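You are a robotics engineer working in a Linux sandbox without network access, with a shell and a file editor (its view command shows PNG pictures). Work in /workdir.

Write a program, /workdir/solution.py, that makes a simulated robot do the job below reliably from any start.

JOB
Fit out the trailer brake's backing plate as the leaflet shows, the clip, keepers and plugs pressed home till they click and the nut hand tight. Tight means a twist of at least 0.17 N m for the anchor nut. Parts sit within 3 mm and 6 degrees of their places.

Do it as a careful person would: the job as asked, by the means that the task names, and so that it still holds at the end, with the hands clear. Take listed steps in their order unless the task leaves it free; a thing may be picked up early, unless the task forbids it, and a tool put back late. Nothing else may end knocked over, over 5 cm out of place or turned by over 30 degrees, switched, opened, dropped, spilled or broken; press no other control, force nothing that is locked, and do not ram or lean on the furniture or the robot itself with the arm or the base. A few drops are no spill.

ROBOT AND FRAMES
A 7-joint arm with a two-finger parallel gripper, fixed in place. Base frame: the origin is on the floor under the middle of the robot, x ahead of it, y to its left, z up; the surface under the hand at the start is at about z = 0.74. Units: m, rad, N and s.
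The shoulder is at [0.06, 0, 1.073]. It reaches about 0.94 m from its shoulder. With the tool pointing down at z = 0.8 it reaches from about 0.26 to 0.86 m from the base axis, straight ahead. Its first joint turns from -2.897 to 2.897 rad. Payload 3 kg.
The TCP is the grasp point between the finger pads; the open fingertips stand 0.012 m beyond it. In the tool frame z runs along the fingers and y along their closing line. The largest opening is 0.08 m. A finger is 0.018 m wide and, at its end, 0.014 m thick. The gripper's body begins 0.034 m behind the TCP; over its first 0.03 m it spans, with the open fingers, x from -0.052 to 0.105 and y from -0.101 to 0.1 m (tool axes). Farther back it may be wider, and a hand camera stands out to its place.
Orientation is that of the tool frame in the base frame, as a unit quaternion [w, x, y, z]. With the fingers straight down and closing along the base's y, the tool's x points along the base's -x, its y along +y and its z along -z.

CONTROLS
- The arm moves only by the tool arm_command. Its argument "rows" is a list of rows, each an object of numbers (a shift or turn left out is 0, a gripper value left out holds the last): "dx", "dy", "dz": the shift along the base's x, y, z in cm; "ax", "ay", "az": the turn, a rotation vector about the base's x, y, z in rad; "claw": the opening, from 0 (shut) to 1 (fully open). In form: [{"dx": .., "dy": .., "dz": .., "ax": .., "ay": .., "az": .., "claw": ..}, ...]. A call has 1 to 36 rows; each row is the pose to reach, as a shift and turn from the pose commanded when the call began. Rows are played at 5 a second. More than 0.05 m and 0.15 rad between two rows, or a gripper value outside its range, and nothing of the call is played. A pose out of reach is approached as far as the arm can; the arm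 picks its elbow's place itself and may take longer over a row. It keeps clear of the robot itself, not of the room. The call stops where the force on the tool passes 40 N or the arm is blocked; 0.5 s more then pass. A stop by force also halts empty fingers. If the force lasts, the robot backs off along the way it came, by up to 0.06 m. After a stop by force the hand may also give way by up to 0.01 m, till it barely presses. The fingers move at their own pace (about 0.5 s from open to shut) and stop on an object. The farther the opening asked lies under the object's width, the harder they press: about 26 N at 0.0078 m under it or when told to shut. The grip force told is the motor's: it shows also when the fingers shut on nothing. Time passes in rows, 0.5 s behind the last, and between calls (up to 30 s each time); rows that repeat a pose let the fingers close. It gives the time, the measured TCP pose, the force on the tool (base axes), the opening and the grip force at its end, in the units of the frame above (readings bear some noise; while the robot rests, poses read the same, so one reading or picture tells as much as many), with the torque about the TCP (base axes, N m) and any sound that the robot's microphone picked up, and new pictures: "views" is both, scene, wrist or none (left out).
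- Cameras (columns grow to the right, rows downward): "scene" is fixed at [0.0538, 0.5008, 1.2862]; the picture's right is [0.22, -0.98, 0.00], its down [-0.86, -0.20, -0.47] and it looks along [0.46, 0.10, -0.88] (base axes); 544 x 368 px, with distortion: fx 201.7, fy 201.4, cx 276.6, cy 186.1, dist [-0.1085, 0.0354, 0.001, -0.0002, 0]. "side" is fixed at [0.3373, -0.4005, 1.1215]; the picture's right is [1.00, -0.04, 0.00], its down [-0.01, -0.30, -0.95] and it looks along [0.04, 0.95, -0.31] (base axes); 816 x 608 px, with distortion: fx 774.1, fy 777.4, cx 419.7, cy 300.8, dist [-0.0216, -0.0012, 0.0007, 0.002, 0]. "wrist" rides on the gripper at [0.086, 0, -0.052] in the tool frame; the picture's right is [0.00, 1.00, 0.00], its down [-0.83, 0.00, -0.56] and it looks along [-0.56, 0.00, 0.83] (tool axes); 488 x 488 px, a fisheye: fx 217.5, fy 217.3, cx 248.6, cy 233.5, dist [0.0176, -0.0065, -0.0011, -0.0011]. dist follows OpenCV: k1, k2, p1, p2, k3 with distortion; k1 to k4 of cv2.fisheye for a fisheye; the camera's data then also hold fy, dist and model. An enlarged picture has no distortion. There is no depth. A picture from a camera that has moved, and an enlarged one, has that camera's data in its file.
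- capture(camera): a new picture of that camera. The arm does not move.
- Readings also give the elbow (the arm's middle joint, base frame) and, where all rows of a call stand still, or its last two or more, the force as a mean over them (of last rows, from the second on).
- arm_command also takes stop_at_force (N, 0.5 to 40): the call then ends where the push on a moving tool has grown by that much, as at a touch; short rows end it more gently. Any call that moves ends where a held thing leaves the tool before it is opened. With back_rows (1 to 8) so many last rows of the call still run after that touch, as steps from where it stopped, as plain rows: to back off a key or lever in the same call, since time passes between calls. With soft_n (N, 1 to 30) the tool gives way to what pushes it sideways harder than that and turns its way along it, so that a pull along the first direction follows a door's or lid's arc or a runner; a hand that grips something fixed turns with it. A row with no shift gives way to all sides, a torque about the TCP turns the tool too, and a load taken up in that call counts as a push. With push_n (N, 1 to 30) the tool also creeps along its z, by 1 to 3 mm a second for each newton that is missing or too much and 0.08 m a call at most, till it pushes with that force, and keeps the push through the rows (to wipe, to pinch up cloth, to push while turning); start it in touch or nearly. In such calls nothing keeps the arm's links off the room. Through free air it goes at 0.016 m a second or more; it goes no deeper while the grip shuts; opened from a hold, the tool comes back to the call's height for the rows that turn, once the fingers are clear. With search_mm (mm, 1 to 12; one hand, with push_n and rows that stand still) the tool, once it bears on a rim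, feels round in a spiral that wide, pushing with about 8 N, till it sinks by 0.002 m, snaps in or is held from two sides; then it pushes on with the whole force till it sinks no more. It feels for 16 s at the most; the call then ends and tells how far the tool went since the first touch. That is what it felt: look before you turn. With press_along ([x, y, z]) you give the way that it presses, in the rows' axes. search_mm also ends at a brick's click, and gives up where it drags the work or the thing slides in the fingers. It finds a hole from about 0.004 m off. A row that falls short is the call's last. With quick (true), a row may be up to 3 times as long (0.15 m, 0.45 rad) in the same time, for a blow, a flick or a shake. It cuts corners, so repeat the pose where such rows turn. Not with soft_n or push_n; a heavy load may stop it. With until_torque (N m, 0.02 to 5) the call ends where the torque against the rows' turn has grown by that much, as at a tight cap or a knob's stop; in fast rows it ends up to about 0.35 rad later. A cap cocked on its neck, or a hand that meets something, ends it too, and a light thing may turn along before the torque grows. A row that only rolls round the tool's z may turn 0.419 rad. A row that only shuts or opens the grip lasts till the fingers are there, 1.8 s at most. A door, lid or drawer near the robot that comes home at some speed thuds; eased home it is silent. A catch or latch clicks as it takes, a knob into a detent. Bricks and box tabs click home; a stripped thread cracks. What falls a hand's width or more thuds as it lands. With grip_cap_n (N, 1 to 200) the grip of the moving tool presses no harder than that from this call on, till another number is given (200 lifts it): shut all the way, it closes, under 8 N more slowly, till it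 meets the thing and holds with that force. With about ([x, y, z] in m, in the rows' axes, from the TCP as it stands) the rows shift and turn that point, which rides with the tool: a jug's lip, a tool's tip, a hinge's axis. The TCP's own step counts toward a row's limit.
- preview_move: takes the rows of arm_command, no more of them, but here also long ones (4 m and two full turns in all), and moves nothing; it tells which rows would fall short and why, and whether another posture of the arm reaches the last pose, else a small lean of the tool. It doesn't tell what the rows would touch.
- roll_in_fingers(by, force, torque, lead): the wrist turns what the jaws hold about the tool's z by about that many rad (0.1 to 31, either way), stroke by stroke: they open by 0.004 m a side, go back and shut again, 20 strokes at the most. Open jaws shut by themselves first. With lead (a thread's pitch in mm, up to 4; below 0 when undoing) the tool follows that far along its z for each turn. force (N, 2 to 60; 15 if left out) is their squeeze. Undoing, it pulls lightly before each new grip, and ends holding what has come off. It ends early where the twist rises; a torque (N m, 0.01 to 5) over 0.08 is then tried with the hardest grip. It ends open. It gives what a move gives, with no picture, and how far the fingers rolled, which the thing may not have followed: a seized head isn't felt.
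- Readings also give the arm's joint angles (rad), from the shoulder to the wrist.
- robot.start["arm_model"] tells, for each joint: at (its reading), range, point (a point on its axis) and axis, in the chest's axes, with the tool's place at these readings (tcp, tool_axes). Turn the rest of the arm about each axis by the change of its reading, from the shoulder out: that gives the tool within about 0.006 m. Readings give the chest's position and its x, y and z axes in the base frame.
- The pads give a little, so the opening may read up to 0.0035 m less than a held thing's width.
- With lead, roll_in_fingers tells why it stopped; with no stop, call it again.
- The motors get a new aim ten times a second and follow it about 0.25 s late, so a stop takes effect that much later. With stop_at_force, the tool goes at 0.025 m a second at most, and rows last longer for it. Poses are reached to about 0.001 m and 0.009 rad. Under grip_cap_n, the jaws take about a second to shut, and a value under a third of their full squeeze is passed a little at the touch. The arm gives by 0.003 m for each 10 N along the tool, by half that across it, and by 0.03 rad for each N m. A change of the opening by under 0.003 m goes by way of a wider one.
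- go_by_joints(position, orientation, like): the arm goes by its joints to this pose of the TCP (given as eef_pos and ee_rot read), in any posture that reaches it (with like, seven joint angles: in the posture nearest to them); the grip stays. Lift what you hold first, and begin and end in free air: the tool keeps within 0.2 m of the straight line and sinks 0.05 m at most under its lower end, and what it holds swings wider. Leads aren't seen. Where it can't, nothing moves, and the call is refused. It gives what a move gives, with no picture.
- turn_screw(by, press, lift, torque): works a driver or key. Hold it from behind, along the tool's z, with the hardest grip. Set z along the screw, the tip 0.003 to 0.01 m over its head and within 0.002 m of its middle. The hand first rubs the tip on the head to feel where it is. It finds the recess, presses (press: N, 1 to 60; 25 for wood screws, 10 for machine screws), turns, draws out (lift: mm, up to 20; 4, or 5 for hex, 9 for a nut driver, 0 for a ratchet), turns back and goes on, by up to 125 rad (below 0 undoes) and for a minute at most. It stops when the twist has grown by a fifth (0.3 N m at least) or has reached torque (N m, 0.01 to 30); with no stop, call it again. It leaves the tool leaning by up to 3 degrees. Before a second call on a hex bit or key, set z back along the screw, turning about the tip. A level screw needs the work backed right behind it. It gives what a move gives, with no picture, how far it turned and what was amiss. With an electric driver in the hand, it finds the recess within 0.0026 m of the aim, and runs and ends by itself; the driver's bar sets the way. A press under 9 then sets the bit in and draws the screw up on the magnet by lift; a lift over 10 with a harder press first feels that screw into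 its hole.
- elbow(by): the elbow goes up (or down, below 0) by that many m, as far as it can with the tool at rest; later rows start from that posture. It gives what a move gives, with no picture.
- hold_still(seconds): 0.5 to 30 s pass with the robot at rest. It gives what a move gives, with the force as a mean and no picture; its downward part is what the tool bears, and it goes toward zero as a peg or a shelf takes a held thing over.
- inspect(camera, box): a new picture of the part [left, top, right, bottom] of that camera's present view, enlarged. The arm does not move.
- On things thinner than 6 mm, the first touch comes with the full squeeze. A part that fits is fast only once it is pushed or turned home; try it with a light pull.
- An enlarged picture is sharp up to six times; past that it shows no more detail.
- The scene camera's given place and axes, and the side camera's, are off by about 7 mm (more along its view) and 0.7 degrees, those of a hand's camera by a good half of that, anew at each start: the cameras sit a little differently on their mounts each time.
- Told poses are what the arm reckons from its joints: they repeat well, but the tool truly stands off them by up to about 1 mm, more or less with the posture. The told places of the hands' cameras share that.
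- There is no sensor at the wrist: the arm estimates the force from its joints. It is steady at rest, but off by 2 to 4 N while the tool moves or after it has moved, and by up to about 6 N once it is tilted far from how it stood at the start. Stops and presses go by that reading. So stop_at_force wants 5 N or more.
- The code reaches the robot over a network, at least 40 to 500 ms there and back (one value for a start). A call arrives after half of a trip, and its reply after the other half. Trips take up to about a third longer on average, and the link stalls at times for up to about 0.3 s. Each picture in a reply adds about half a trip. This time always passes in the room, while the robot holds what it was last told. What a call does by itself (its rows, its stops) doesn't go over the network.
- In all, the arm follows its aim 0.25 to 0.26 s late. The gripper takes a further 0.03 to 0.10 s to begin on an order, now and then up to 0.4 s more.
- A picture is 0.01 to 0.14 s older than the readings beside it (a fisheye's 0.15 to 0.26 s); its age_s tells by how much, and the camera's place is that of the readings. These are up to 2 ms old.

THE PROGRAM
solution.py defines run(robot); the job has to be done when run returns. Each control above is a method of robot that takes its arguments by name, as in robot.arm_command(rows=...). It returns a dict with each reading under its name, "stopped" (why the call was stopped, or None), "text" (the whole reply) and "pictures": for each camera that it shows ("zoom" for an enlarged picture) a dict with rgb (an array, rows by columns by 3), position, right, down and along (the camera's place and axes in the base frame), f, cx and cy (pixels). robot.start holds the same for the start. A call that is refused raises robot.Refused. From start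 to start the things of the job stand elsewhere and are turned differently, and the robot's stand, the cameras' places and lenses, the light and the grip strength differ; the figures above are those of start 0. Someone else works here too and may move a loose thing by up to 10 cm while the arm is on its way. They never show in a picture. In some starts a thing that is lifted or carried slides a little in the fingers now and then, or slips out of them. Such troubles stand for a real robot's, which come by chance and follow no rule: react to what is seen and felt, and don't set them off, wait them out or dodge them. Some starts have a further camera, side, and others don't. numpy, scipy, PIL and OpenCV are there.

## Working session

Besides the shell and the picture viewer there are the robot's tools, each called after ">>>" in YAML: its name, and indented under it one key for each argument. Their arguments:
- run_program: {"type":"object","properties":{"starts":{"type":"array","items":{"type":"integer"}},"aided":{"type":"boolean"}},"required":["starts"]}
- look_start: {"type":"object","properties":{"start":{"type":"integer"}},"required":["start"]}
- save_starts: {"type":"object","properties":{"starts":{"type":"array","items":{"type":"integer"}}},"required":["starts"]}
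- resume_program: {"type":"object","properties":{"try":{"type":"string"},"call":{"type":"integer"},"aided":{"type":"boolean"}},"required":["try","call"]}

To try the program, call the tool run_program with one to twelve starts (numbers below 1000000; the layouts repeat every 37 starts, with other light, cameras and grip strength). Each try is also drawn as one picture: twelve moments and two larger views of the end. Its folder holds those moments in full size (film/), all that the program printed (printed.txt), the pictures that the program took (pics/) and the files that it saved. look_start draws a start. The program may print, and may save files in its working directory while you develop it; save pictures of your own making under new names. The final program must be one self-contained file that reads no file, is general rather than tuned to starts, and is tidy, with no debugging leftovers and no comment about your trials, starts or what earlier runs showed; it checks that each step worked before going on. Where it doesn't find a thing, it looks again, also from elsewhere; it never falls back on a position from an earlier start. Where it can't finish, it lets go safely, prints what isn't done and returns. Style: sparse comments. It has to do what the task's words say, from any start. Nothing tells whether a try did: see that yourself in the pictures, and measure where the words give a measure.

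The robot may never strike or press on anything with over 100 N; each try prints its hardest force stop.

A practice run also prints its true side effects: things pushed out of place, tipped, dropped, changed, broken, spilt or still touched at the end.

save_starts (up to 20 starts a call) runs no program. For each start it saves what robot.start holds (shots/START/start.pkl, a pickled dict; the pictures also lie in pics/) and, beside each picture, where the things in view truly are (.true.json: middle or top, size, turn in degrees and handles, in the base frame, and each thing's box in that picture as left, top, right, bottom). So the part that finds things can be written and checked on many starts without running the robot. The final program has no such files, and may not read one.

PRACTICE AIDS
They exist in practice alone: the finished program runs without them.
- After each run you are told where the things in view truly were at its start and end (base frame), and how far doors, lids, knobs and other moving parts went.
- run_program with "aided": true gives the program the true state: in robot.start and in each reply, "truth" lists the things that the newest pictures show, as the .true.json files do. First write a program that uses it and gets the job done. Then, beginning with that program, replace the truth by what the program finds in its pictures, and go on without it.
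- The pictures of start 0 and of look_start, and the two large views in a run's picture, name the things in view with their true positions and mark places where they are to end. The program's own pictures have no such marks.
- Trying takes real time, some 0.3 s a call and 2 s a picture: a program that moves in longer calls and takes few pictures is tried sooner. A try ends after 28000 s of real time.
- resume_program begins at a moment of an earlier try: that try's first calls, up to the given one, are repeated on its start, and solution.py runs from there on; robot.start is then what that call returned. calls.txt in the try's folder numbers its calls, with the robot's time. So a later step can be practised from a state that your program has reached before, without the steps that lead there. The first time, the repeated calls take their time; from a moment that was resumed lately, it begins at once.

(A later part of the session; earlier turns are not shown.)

```bash
cd /workdir; python3 summ.py '022*' 125 | grep -v -E "rolled 15 .*(rolled as|turned as)" | cut -c1-135; grep -c done runs/022*/log.txt | tr '\n' ' '
```

```text
##### runs/022_start61
1  66 112 in hand 1.00 [0.0 -0.1 2.6 -0.1 19.8 -0.0] 20.80
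3  126 232 travel failed stopped in row 9: the held thing left the tool
3  127 233 lost clip [-334.7 -36.9 49.4]
3  152 268 stock 17 brow
4  208 387 pregrasp 0.11 shift [-0.3 -0.1 -0.1] astray 0.28 tool tilt 0.90 hold [-0.0 -121.7 35.2] open 15.00
4  208 387 no take True
4  214 403 pregrasp 0.40 shift [-0.5 -0.5 0.8] astray 1.08 tool tilt 1.10 hold [0.0 121.7 35.2] open 15.00
4  219 411 in hand 1.00 [-0.4 -0.8 2.9 13.8 47.5 6.2] 7.70
4  226 423 inserted [0.7 0.4 39.2 -0.8 0.0 -4.8] stopped in row 8: the force on the tool changed by as much as was asked
4  227 424 inserted [1.0 0.5 38.4 -6.7 -1.7 -6.5] stopped in row 5: the force on the tool changed by as much as was asked
4  234 433 inserted [0.4 0.4 38.7 0.1 1.8 -0.0] stopped in row 7: the force on the tool changed by as much as was asked
4  235 435 inserted [-0.3 0.4 38.4 -0.5 3.8 -0.0] stopped in row 5: the force on the tool changed by as much as was asked
4  236 452 felt [-0.8 1.5 38.2 -6.2 2.2 2.7] None [-0.2 1.5 5.6]
4  237 454 inserted [0.0 -0.1 37.5 -6.9 -2.2 2.9] stopped in row 4: the force on the tool changed by as much as was asked
4  238 455 inserted [0.8 0.7 37.0 1.2 -2.0 -1.8] stopped in row 4: the force on the tool changed by as much as was asked
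4  246 465 inserted [-0.2 0.4 38.4 -2.0 -2.2 5.0] stopped in row 9: the force on the tool changed by as much as was asked
4  247 466 inserted [0.1 0.3 38.4 -4.0 -2.9 2.5] stopped in row 4: the force on the tool changed by as much as was asked
4  248 484 felt [-0.5 1.4 38.1 -11.4 1.2 5.1] None [0.6 -1.0 3.8]
4  249 485 inserted [0.1 0.2 37.6 -10.3 -2.6 3.3] stopped in row 4: the force on the tool changed by as much as was asked
4  250 486 inserted [0.7 0.7 37.8 -5.8 2.9 0.5] stopped in row 4: the force on the tool changed by as much as was asked
4  258 496 inserted [-0.5 0.4 38.4 -3.0 -0.2 -1.6] stopped in row 8: the force on the tool changed by as much as was asked
4  259 498 inserted [-0.3 -0.1 37.6 -3.0 -0.2 -1.6] stopped in row 5: the force on the tool changed by as much as was asked
4  260 515 felt [-1.3 1.4 37.9 -4.6 5.8 7.1] None [-1.4 -1.9 6.0]
4  261 516 inserted [0.4 0.6 37.0 -6.1 3.0 -1.6] stopped in row 4: the force on the tool changed by as much as was asked
4  262 518 inserted [1.0 0.8 36.6 0.8 0.9 -1.8] stopped in row 4: the force on the tool changed by as much as was asked
5  300 600 drawn 14.90 [0.7 -1.1 14.2 12.6 9.3 -4.5] stopped in row 5: the force on the tool changed by as much as was asked
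7  358 712 travel failed stopped in row 13: the held thing left the tool
7  359 714 lost plug [50.4 -53.6 57.3]
7  388 748 on plate [30.1 -108.1 10.8] 90.00 0.36
7  393 775 examine plug [('plug', (0.46))] moved [-3.3 -4.2 0.4] tilt 90.00 gap 0.35
7  393 775 on plate [45.6 -61.9 10.9] 90.00 0.28
7  398 787 examine plug [('plug', (0.22))] moved [-2.3 2.2 0.0] tilt 90.00 gap -14.94
7  398 787 on plate [83.3 159.0 -9.3] 0.00 0.27
7  403 796 examine plug [('plug', (0.16)), ('seat', (0.13)), ('nut', (0.12))] moved [3.4 1.7 -2.1] tilt 0.00 gap -0.25
7  403 796 on plate [17.1 124.4 10.2] 42.10 0.24
7  408 805 examine plug [('plug', (0.23))] moved [-0.7 -2.5 0.9] tilt 90.00 gap -14.51
7  408 805 stock 17 wash
7  412 812 examine plug [('plug', (0.53))] moved [-0.1 -0.2 0.2] tilt 90.00 gap 0.55
7  412 812 no take False
7  433 831 stock 17 plug
7  437 842 examine plug [('plug', (0.49))] moved [0.0 -0.0 -0.3] tilt 90.00 gap 0.20
7  437 842 no take False
7  437 842 nudge (True, array([ 14.14492844, -14.13934194, -0.0029727 ]), 0.0)
7  442 853 nudge down [-0.2 0.3 0.6 -3.3 -1.1 -4.2] stopped in row 10: the force on the tool changed by as much as was asked
7  443 856 nudge along [0.5 -21.5 3.5 0.7 -5.1 -2.2] None
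7  448 864 examine plug [('plug', (0.51))] moved [-5.8 6.7 -1.1] tilt 50.30 gap -0.05
7  448 864 no take False
7  448 864 nudge (np.False_, array([-0.00592599, 29.99999939, -0.00121047]), 0.0)
7  453 875 nudge down [0.0 -0.3 0.3 2.7 -6.9 -5.2] None
7  454 877 nudge along [22.8 23.4 0.1 0.8 -6.1 -5.9] None
7  459 885 examine plug [('plug', (0.56))] moved [1.0 -5.7 0.3] tilt 50.00 gap 0.17
7  459 885 no take False
7  459 885 nudge (np.False_, array([-5.74298864, 13.85705888, 0.00087906]), 0.0)
7  464 896 nudge down [0.3 -0.2 -0.2 8.6 7.6 -8.6] None
7  465 898 nudge along [7.0 16.2 -0.4 6.6 7.9 -8.6] None
7  470 908 examine plug [('plug', (0.39))] moved [-2.2 -4.9 -0.0] tilt 50.40 gap 0.02
7  470 908 no take False
7  470 908 nudge (True, array([ 0.00592599, -29.99999939, 0.00121047]), 0.0)
7  475 920 nudge down [1.1 0.4 0.3 -0.6 -3.3 3.2] None
7  476 923 nudge along [-22.9 -23.5 -2.9 -0.6 -3.3 0.4] None
7  481 931 examine plug [('plug', (0.52))] moved [5.4 4.0 -0.4] tilt 0.50 gap 0.01
7  481 931 no take False
7  481 931 nudge (True, array([ 0.00592599, -29.99999939, 0.00121047]), 0.0)
7  486 944 nudge down [0.5 -0.2 0.4 -3.2 -1.9 0.3] stopped in row 10: the force on the tool changed by as much as was asked
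7  487 947 nudge along [-22.3 -23.9 3.4 2.8 -2.7 -1.7] None
7  492 954 examine plug [('plug', (0.48))] moved [-0.6 -0.6 1.4] tilt 90.00 gap -0.03
14  695 1336 take failed [-0.4 -0.6 7.1 -0.6 -2.0 1.6] stopped in row 8: the force on the tool changed by as much as was asked
14  696 1338 no take True
16  750 1431 in hand 1.00 [0.0 -0.1 2.7 -0.1 -3.0 0.2] 21.40
16  755 1438 inserted [0.4 0.0 9.2 -3.3 -0.6 -7.8] stopped in row 9: the force on the tool changed by as much as was asked
16  756 1488 rolled 15 [0.3 0.5 5.9 -7.9 -4.8 -2450.0] None
16  758 1549 rolled 15 [0.1 0.1 2.3 1.7 -9.7 -1763.6] None
16  760 1594 rolled 25 [0.1 0.3 1.0 -2.1 4.0 -2645.2] the twist at the wrist rose to the torque asked for
##### runs/022_start62
1  61 116 pregrasp 0.05 shift [-0.0 0.0 0.0] astray 0.05 tool tilt 1.30 hold [0.0 0.0 7.5] open 29.80
1  61 116 no take True
1  65 124 examine green spring [('green spring', (0.1))] moved [1.1 -3.3 5.6] tilt 66.10 gap -0.04
1  86 149 stock 17 brow
16  504 1029 inserted [-0.2 0.2 8.1 -3.4 0.1 0.9] stopped in row 9: the force on the tool changed by as much as was asked
16  505 1078 rolled 15 [-0.0 0.2 6.9 -3.2 -16.4 -2445.0] None
16  507 1138 rolled 15 [-0.1 -0.0 2.5 4.0 -24.2 -1744.5] None
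16  509 1203 rolled 25 [0.1 -1.9 1.6 -9.9 22.8 2631.1] None
16  511 1215 rolled -2 [-0.4 -0.2 2.0 14.3 -8.4 -1650.0] None
16  513 1229 rolled 25 [-0.2 0.6 1.9 -12.4 20.7 2781.4] the twist at the wrist rose to the torque asked for
16  517 1237 travel failed None
##### runs/022_start63
6  183 319 inserted [-0.4 -0.3 8.5 2.0 0.6 -1.0] stopped in row 4: the force on the tool changed by as much as was asked
12  304 530 pregrasp 0.01 shift [0.0 0.0 -0.0] astray 0.03 tool tilt 8.00 hold [0.0 -0.0 4.0] open 24.90
12  304 530 no take True
12  308 538 examine red spring [('red spring', (0.04))] moved [1.1 -6.7 -2.6] tilt 90.00 gap -0.02
12  328 557 stock 17 wash
16  441 758 inserted [-0.5 -0.1 8.5 2.4 -1.1 1.4] stopped in row 10: the force on the tool changed by as much as was asked
16  442 807 rolled 15 [0.1 0.1 7.8 36.0 -17.8 -2455.6] None
16  444 867 rolled 15 [-0.2 -0.5 3.2 30.6 -2.6 -1761.9] None
16  446 917 rolled 25 [0.2 -0.6 3.3 -18.6 18.6 2884.4] the twist at the wrist rose to the torque asked for
##### runs/022_start64
16  418 731 travel failed stopped in row 12: the held thing left the tool
16  419 733 lost nut [152.6 0.1 67.4]
16  440 751 stock 17 nut 
16  458 781 inserted [-0.6 0.3 8.9 -5.7 4.8 -3.2] stopped in row 10: the force on the tool changed by as much as was asked
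16  459 831 rolled 15 [-0.4 -0.2 7.1 2.6 2.5 -2447.5] None
16  461 890 rolled 15 [-0.9 -0.4 2.2 -1.7 -13.0 -1747.6] None
16  463 960 rolled 25 [0.0 -0.8 2.5 1.3 2.7 -443.6] None
16  465 972 rolled -2 [-0.4 0.1 2.1 0.6 0.8 -395.3] the twist at the wrist rose to the torque asked for
16  467 1039 rolled 25 [-0.4 0.1 1.9 3.2 12.6 630.1] the twist at the wrist rose to the torque asked for
##### runs/022_start65
6  173 318 in hand 1.00 [0.1 -0.1 3.2 -0.1 -0.6 0.0] 20.60
16  380 668 pregrasp 0.01 shift [-0.3 -0.3 0.3] astray 0.50 tool tilt 0.00 hold [0.0 0.0 7.5] open 30.20
16  380 668 no take True
16  384 676 examine nut [('nut', (0.04))] moved [12.6 1.3 6.6] tilt 90.00 gap -0.00
16  404 694 stock 17 nut 
16  423 775 rolled 15 [-0.4 0.4 4.6 3.8 -37.5 -2439.1] None
16  425 834 rolled 15 [-0.3 0.3 2.0 2.8 -37.7 -1745.6] None
16  427 896 rolled 25 [0.4 0.9 0.9 3.7 40.9 2629.2] None
16  429 915 rolled -2 [-0.7 -0.1 1.3 8.7 -18.3 -1661.6] None
16  431 930 rolled 25 [0.0 0.8 0.6 -9.9 41.2 2823.6] the twist at the wrist rose to the torque asked for
##### runs/022_start66
1  67 107 in hand 1.00 [-0.0 0.3 -0.0 0.0 -153.0 0.0] 20.60
1  83 139 travel failed stopped in row 20: the held thing left the tool
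1  84 141 lost green spring [-77.8 -75.0 44.1]
1  104 157 stock 17 grey
4  177 290 drawn 14.30 [-0.5 0.5 10.0 -14.4 -4.9 -4.7] stopped in row 6: the force on the tool changed by as much as was asked
4  190 315 in hand 1.00 [-2.9 0.8 0.7 -1.7 -1.4 -30.0] 7.70
5  213 362 drawn 12.15 [0.4 0.5 0.7 -1.2 1.4 0.6] None 7.90
9  321 540 inserted [0.2 0.2 1.6 -4.8 -0.2 0.8] None [-0.1 0.5 5.8]
12  408 689 travel failed stopped in row 11: the held thing left the tool
12  409 691 lost red spring [176.7 -7.2 37.8]
12  429 707 stock 17 wash
14  491 816 no take False
14  511 834 stock 17 keep
16  587 961 inserted [0.1 0.2 8.9 -2.9 1.3 1.7] stopped in row 10: the force on the tool changed by as much as was asked
16  588 1012 rolled 15 [0.2 -0.2 5.9 26.8 27.4 -2456.6] None
16  590 1064 rolled 15 [-0.3 0.3 1.2 -26.8 -9.6 1376.3] None
16  592 1125 rolled 25 [0.2 -0.1 -0.0 7.6 11.8 -1630.9] the twist at the wrist rose to the torque asked for
##### runs/022_start67
16  406 824 rolled 15 [0.0 0.0 6.0 49.4 14.2 -2442.9] None
16  408 874 rolled 15 [0.2 0.2 1.4 -25.9 6.1 1403.2] None
16  410 946 rolled 25 [-0.7 -0.1 -0.9 2.6 -3.9 -308.2] the twist at the wrist rose to the torque asked for
##### runs/022_start68
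3  99 204 no take False
3  119 232 stock 17 clip
3  123 254 no take False
3  123 254 nudge (True, array([ -0.02080552, -59.99999625, 0.00406894]), 17.2)
3  128 274 nudge down [0.3 0.4 0.1 -0.3 -3.5 0.9] None
3  129 279 nudge along [-44.0 -44.6 0.0 -0.3 -3.5 0.9] None
3  134 291 examine clip [('clip', (0.12)), ('plug', (0.12)), ('seat', (0.12)), ('nut', (0.13))] moved [-17.5 -14.4 0.8] tilt 13
3  154 315 stock 17 grey
8  313 684 inserted [-0.3 0.8 2.0 2.0 1.9 5.0] None [-1.6 0.6 1.1]
16  478 1075 rolled 15 [-0.1 0.1 5.3 14.0 -11.3 -2444.7] None
16  480 1136 rolled 15 [-0.1 0.1 0.8 6.7 -9.1 -1736.0] None
16  482 1200 rolled 25 [-0.2 -0.4 -1.1 -0.4 -1.5 1860.6] the twist at the wrist rose to the torque asked for
16  485 1204 check 0.18 0.54 [-0.2 -0.3 0.3 -0.0 0.2 -17.5]
##### runs/022_start69
5  152 294 travel failed stopped in row 7: the held thing left the tool
5  153 296 lost grey shoe [273.9 50.2 111.0]
5  173 317 stock 17 grey
5  184 344 lost grey shoe [454.2 112.0 77.3]
5  204 367 stock 17 grey
8  289 536 inserted [-0.8 0.3 2.4 3.4 -1.7 5.4] None [0.7 -1.3 -0.1]
16  468 878 in hand 1.00 [0.0 0.0 2.6 -0.2 -0.8 0.3] 21.40
16  473 887 inserted [-0.2 0.2 8.8 -5.7 -2.8 -3.2] stopped in row 10: the force on the tool changed by as much as was asked
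16  474 936 rolled 15 [-0.2 -0.5 4.3 -4.8 -13.1 -2447.2] None
16  476 987 rolled 15 [-0.1 0.1 0.9 -9.5 11.1 1404.5] None
16  478 1051 rolled 25 [-0.4 -0.8 0.0 10.4 3.7 -2567.3] the twist at the wrist rose to the torque asked for
##### runs/022_start70
4  136 224 inserted [-0.1 -0.1 39.2 -1.6 0.9 0.5] stopped in row 8: the force on the tool changed by as much as was asked
4  137 225 inserted [0.1 0.3 38.2 -6.0 1.7 -2.0] stopped in row 6: the force on the tool changed by as much as was asked
6  175 291 pregrasp 0.05 shift [0.1 -0.2 0.0] astray 0.25 tool tilt 0.00 hold [0.0 0.0 11.5] open 29.90
6  175 291 no take True
7  201 332 examine plug [('plug', (0.07)), ('seat', (0.07)), ('nut', (0.07))] moved [-4.2 7.9 1.3] tilt 90.00 gap -0.00
7  225 359 stock 17 wash
9  301 487 inserted [0.6 0.2 1.6 0.5 -1.5 -4.4] None [-0.8 0.6 0.7]
14  397 652 lost keeper [95.1 164.2 33.7]
14  417 668 stock 17 wash
16  523 867 inserted [-0.0 0.2 9.0 2.5 -0.8 4.7] stopped in row 9: the force on the tool changed by as much as was asked
16  524 925 rolled 15 [0.1 0.6 7.5 1.2 -8.3 699.2] None
16  526 976 rolled 15 [0.6 0.4 2.6 -0.7 -6.6 -1751.4] None
16  528 1048 rolled 25 [-0.3 1.4 0.8 4.7 5.2 -1934.3] None
16  530 1060 rolled -2 [-0.0 0.1 0.9 4.7 4.4 59.3] None
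16  532 1074 rolled 25 [0.2 0.3 0.5 -1.7 0.9 -1403.9] the twist at the wrist rose to the torque asked for
16  535 1077 check 0.21 0.63 [1.1 0.0 0.8 -0.4 -0.4 -1.8]
##### runs/022_start71
8  289 594 check 0.53 0.91 [0.6 -1.7 -0.3 0.2 0.2 -0.9]
16  471 948 inserted [0.2 0.1 8.9 -0.6 -5.8 -4.9] stopped in row 9: the force on the tool changed by as much as was asked
16  472 998 rolled 15 [-0.1 -0.2 6.2 -6.1 -0.3 -2438.7] None
16  474 1057 rolled 15 [-0.0 0.0 0.1 -10.7 0.7 -1740.3] None
16  476 1121 rolled 25 [-0.0 0.1 0.6 -8.9 -7.1 -2433.0] None
16  478 1140 rolled -2 [-0.1 -0.2 1.2 0.7 -1.7 -408.1] None
16  480 1156 rolled 25 [-0.0 -0.1 0.9 -11.6 -13.9 -2416.0] the twist at the wrist rose to the torque asked for
##### runs/022_start72
3  141 248 travel failed stopped in row 12: the held thing left the tool
3  142 250 lost clip [-70.5 -136.1 34.3]
3  167 283 stock 17 grey
4  243 444 in hand 1.00 [-2.9 0.5 0.9 1.1 -3.1 -29.8] 7.80
16  592 1043 inserted [-0.3 0.4 8.3 -4.7 -2.7 -2.8] stopped in row 9: the force on the tool changed by as much as was asked
16  593 1092 rolled 15 [-1.0 0.3 5.5 15.9 -16.9 -2444.5] None
16  595 1151 rolled 15 [-0.4 0.7 0.9 20.4 -12.1 -1753.5] None
16  597 1195 rolled 25 [-0.8 0.2 0.6 19.0 -10.6 -2614.6] the twist at the wrist rose to the torque asked for
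16  600 1198 check 0.21 0.62 [0.4 0.2 0.3 -0.4 -0.8 169.1]
runs/022_start61/log.txt:1 runs/022_start62/log.txt:1 runs/022_start63/log.txt:1 runs/022_start64/log.txt:1 runs/022_start65/log.txt:1 runs/022_start66/log.txt:1 runs/022_start67/log.txt:1 runs/022_start68/log.txt:1 runs/022_start69/log.txt:1 runs/022_start70/log.txt:1 runs/022_start71/log.txt:1 runs/022_start72/log.txt:1 
```

```bash
cd /workdir && ls && wc -l src/* && python3 summ.py '022*' 200 | head -120
```

```text
__pycache__
all.txt
ba.py
base.py
build.py
data0.pkl
dev.py
devrun.py
e1.py
e2.py
e3.py
ed.py
final.py
fitbig.py
fitplate.py
fitplate2.py
fitplate3.py
fitsmall.py
lint.py
lst.py
mont.py
pfit.py
pics
pm.py
runs
shots
show.py
solution.py
src
start0
stub.py
summ.py
t1.py
t10.py
t11.py
t12.py
t13.py
t14.py
t15.py
t16.py
t17.py
t18.py
t19.py
t2.py
t20.py
t21.py
t22.py
t23.py
t24.py
t25.py
t26.py
t27.py
t28.py
t29.py
t3.py
t30.py
t31.py
t32.py
t33.py
t4.py
t5.py
t6.py
t7.py
t8.py
t9.py
tcal.py
tmp
x0.npy
x0b.npy
   399 src/a_geo.py
   172 src/b_models.py
   202 src/c_arm.py
   576 src/d_see.py
   422 src/e_plan.py
   651 src/f_job.py
  2422 total
##### runs/022_start61
1  66 112 in hand 1.00 [0.0 -0.1 2.6 -0.1 19.8 -0.0] 20.80
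3  126 232 travel failed stopped in row 9: the held thing left the tool
3  127 233 lost clip [-334.7 -36.9 49.4]
3  152 268 stock 17 brow
4  208 387 pregrasp 0.11 shift [-0.3 -0.1 -0.1] astray 0.28 tool tilt 0.90 hold [-0.0 -121.7 35.2] open 15.00
4  208 387 no take True
4  214 403 pregrasp 0.40 shift [-0.5 -0.5 0.8] astray 1.08 tool tilt 1.10 hold [0.0 121.7 35.2] open 15.00
4  219 411 in hand 1.00 [-0.4 -0.8 2.9 13.8 47.5 6.2] 7.70
4  226 423 inserted [0.7 0.4 39.2 -0.8 0.0 -4.8] stopped in row 8: the force on the tool changed by as much as was asked
4  227 424 inserted [1.0 0.5 38.4 -6.7 -1.7 -6.5] stopped in row 5: the force on the tool changed by as much as was asked
4  234 433 inserted [0.4 0.4 38.7 0.1 1.8 -0.0] stopped in row 7: the force on the tool changed by as much as was asked
4  235 435 inserted [-0.3 0.4 38.4 -0.5 3.8 -0.0] stopped in row 5: the force on the tool changed by as much as was asked
4  236 452 felt [-0.8 1.5 38.2 -6.2 2.2 2.7] None [-0.2 1.5 5.6]
4  237 454 inserted [0.0 -0.1 37.5 -6.9 -2.2 2.9] stopped in row 4: the force on the tool changed by as much as was asked
4  238 455 inserted [0.8 0.7 37.0 1.2 -2.0 -1.8] stopped in row 4: the force on the tool changed by as much as was asked
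4  246 465 inserted [-0.2 0.4 38.4 -2.0 -2.2 5.0] stopped in row 9: the force on the tool changed by as much as was asked
4  247 466 inserted [0.1 0.3 38.4 -4.0 -2.9 2.5] stopped in row 4: the force on the tool changed by as much as was asked
4  248 484 felt [-0.5 1.4 38.1 -11.4 1.2 5.1] None [0.6 -1.0 3.8]
4  249 485 inserted [0.1 0.2 37.6 -10.3 -2.6 3.3] stopped in row 4: the force on the tool changed by as much as was asked
4  250 486 inserted [0.7 0.7 37.8 -5.8 2.9 0.5] stopped in row 4: the force on the tool changed by as much as was asked
4  258 496 inserted [-0.5 0.4 38.4 -3.0 -0.2 -1.6] stopped in row 8: the force on the tool changed by as much as was asked
4  259 498 inserted [-0.3 -0.1 37.6 -3.0 -0.2 -1.6] stopped in row 5: the force on the tool changed by as much as was asked
4  260 515 felt [-1.3 1.4 37.9 -4.6 5.8 7.1] None [-1.4 -1.9 6.0]
4  261 516 inserted [0.4 0.6 37.0 -6.1 3.0 -1.6] stopped in row 4: the force on the tool changed by as much as was asked
4  262 518 inserted [1.0 0.8 36.6 0.8 0.9 -1.8] stopped in row 4: the force on the tool changed by as much as was asked
5  300 600 drawn 14.90 [0.7 -1.1 14.2 12.6 9.3 -4.5] stopped in row 5: the force on the tool changed by as much as was asked
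7  358 712 travel failed stopped in row 13: the held thing left the tool
7  359 714 lost plug [50.4 -53.6 57.3]
7  388 748 on plate [30.1 -108.1 10.8] 90.00 0.36
7  393 775 examine plug [('plug', (0.46))] moved [-3.3 -4.2 0.4] tilt 90.00 gap 0.35
7  393 775 on plate [45.6 -61.9 10.9] 90.00 0.28
7  398 787 examine plug [('plug', (0.22))] moved [-2.3 2.2 0.0] tilt 90.00 gap -14.94
7  398 787 on plate [83.3 159.0 -9.3] 0.00 0.27
7  403 796 examine plug [('plug', (0.16)), ('seat', (0.13)), ('nut', (0.12))] moved [3.4 1.7 -2.1] tilt 0.00 gap -0.25
7  403 796 on plate [17.1 124.4 10.2] 42.10 0.24
7  408 805 examine plug [('plug', (0.23))] moved [-0.7 -2.5 0.9] tilt 90.00 gap -14.51
7  408 805 stock 17 wash
7  412 812 examine plug [('plug', (0.53))] moved [-0.1 -0.2 0.2] tilt 90.00 gap 0.55
7  412 812 no take False
7  433 831 stock 17 plug
7  437 842 examine plug [('plug', (0.49))] moved [0.0 -0.0 -0.3] tilt 90.00 gap 0.20
7  437 842 no take False
7  437 842 nudge (True, array([ 14.14492844, -14.13934194, -0.0029727 ]), 0.0)
7  442 853 nudge down [-0.2 0.3 0.6 -3.3 -1.1 -4.2] stopped in row 10: the force on the tool changed by as much as was asked
7  443 856 nudge along [0.5 -21.5 3.5 0.7 -5.1 -2.2] None
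7  448 864 examine plug [('plug', (0.51))] moved [-5.8 6.7 -1.1] tilt 50.30 gap -0.05
7  448 864 no take False
7  448 864 nudge (np.False_, array([-0.00592599, 29.99999939, -0.00121047]), 0.0)
7  453 875 nudge down [0.0 -0.3 0.3 2.7 -6.9 -5.2] None
7  454 877 nudge along [22.8 23.4 0.1 0.8 -6.1 -5.9] None
7  459 885 examine plug [('plug', (0.56))] moved [1.0 -5.7 0.3] tilt 50.00 gap 0.17
7  459 885 no take False
7  459 885 nudge (np.False_, array([-5.74298864, 13.85705888, 0.00087906]), 0.0)
7  464 896 nudge down [0.3 -0.2 -0.2 8.6 7.6 -8.6] None
7  465 898 nudge along [7.0 16.2 -0.4 6.6 7.9 -8.6] None
7  470 908 examine plug [('plug', (0.39))] moved [-2.2 -4.9 -0.0] tilt 50.40 gap 0.02
7  470 908 no take False
7  470 908 nudge (True, array([ 0.00592599, -29.99999939, 0.00121047]), 0.0)
7  475 920 nudge down [1.1 0.4 0.3 -0.6 -3.3 3.2] None
7  476 923 nudge along [-22.9 -23.5 -2.9 -0.6 -3.3 0.4] None
7  481 931 examine plug [('plug', (0.52))] moved [5.4 4.0 -0.4] tilt 0.50 gap 0.01
7  481 931 no take False
7  481 931 nudge (True, array([ 0.00592599, -29.99999939, 0.00121047]), 0.0)
7  486 944 nudge down [0.5 -0.2 0.4 -3.2 -1.9 0.3] stopped in row 10: the force on the tool changed by as much as was asked
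7  487 947 nudge along [-22.3 -23.9 3.4 2.8 -2.7 -1.7] None
7  492 954 examine plug [('plug', (0.48))] moved [-0.6 -0.6 1.4] tilt 90.00 gap -0.03
14  695 1336 take failed [-0.4 -0.6 7.1 -0.6 -2.0 1.6] stopped in row 8: the force on the tool changed by as much as was asked
14  696 1338 no take True
16  750 1431 in hand 1.00 [0.0 -0.1 2.7 -0.1 -3.0 0.2] 21.40
16  755 1438 inserted [0.4 0.0 9.2 -3.3 -0.6 -7.8] stopped in row 9: the force on the tool changed by as much as was asked
16  756 1488 rolled 15 [0.3 0.5 5.9 -7.9 -4.8 -2450.0] None
16  758 1549 rolled 15 [0.1 0.1 2.3 1.7 -9.7 -1763.6] None
16  760 1594 rolled 25 [0.1 0.3 1.0 -2.1 4.0 -2645.2] the twist at the wrist rose to the torque asked for
##### runs/022_start62
1  61 116 pregrasp 0.05 shift [-0.0 0.0 0.0] astray 0.05 tool tilt 1.30 hold [0.0 0.0 7.5] open 29.80
1  61 116 no take True
1  65 124 examine green spring [('green spring', (0.1))] moved [1.1 -3.3 5.6] tilt 66.10 gap -0.04
1  86 149 stock 17 brow
16  504 1029 inserted [-0.2 0.2 8.1 -3.4 0.1 0.9] stopped in row 9: the force on the tool changed by as much as was asked
16  505 1078 rolled 15 [-0.0 0.2 6.9 -3.2 -16.4 -2445.0] None
16  507 1138 rolled 15 [-0.1 -0.0 2.5 4.0 -24.2 -1744.5] None
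16  509 1203 rolled 25 [0.1 -1.9 1.6 -9.9 22.8 2631.1] None
16  511 1215 rolled -2 [-0.4 -0.2 2.0 14.3 -8.4 -1650.0] None
16  513 1229 rolled 25 [-0.2 0.6 1.9 -12.4 20.7 2781.4] the twist at the wrist rose to the torque asked for
16  517 1237 travel failed None
##### runs/022_start63
6  183 319 inserted [-0.4 -0.3 8.5 2.0 0.6 -1.0] stopped in row 4: the force on the tool changed by as much as was asked
12  304 530 pregrasp 0.01 shift [0.0 0.0 -0.0] astray 0.03 tool tilt 8.00 hold [0.0 -0.0 4.0] open 24.90
12  304 530 no take True
12  308 538 examine red spring [('red spring', (0.04))] moved [1.1 -6.7 -2.6] tilt 90.00 gap -0.02
12  328 557 stock 17 wash
16  441 758 inserted [-0.5 -0.1 8.5 2.4 -1.1 1.4] stopped in row 10: the force on the tool changed by as much as was asked
16  442 807 rolled 15 [0.1 0.1 7.8 36.0 -17.8 -2455.6] None
16  444 867 rolled 15 [-0.2 -0.5 3.2 30.6 -2.6 -1761.9] None
16  446 917 rolled 25 [0.2 -0.6 3.3 -18.6 18.6 2884.4] the twist at the wrist rose to the torque asked for
##### runs/022_start64
16  418 731 travel failed stopped in row 12: the held thing left the tool
16  419 733 lost nut [152.6 0.1 67.4]
16  440 751 stock 17 nut 
16  458 781 inserted [-0.6 0.3 8.9 -5.7 4.8 -3.2] stopped in row 10: the force on the tool changed by as much as was asked
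16  459 831 rolled 15 [-0.4 -0.2 7.1 2.6 2.5 -2447.5] None
16  461 890 rolled 15 [-0.9 -0.4 2.2 -1.7 -13.0 -1747.6] None
16  463 960 rolled 25 [0.0 -0.8 2.5 1.3 2.7 -443.6] None
16  465 972 rolled -2 [-0.4 0.1 2.1 0.6 0.8 -395.3] the twist at the wrist rose to the torque asked for
16  467 1039 rolled 25 [-0.4 0.1 1.9 3.2 12.6 630.1] the twist at the wrist rose to the torque asked for
##### runs/022_start65
6  173 318 in hand 1.00 [0.1 -0.1 3.2 -0.1 -0.6 0.0] 20.60
16  380 668 pregrasp 0.01 shift [-0.3 -0.3 0.3] astray 0.50 tool tilt 0.00 hold [0.0 0.0 7.5] open 30.20
16  380 668 no take True
16  384 676 examine nut [('nut', (0.04))] moved [12.6 1.3 6.6] tilt 90.00 gap -0.00
16  404 694 stock 17 nut 
16  423 775 rolled 15 [-0.4 0.4 4.6 3.8 -37.5 -2439.1] None
16  425 834 rolled 15 [-0.3 0.3 2.0 2.8 -37.7 -1745.6] None
16  427 896 rolled 25 [0.4 0.9 0.9 3.7 40.9 2629.2] None
16  429 915 rolled -2 [-0.7 -0.1 1.3 8.7 -18.3 -1661.6] None
16  431 930 rolled 25 [0.0 0.8 0.6 -9.9 41.2 2823.6] the twist at the wrist rose to the torque asked for
##### runs/022_start66
1  67 107 in hand 1.00 [-0.0 0.3 -0.0 0.0 -153.0 0.0] 20.60
1  83 139 travel failed stopped in row 20: the held thing left the tool
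```

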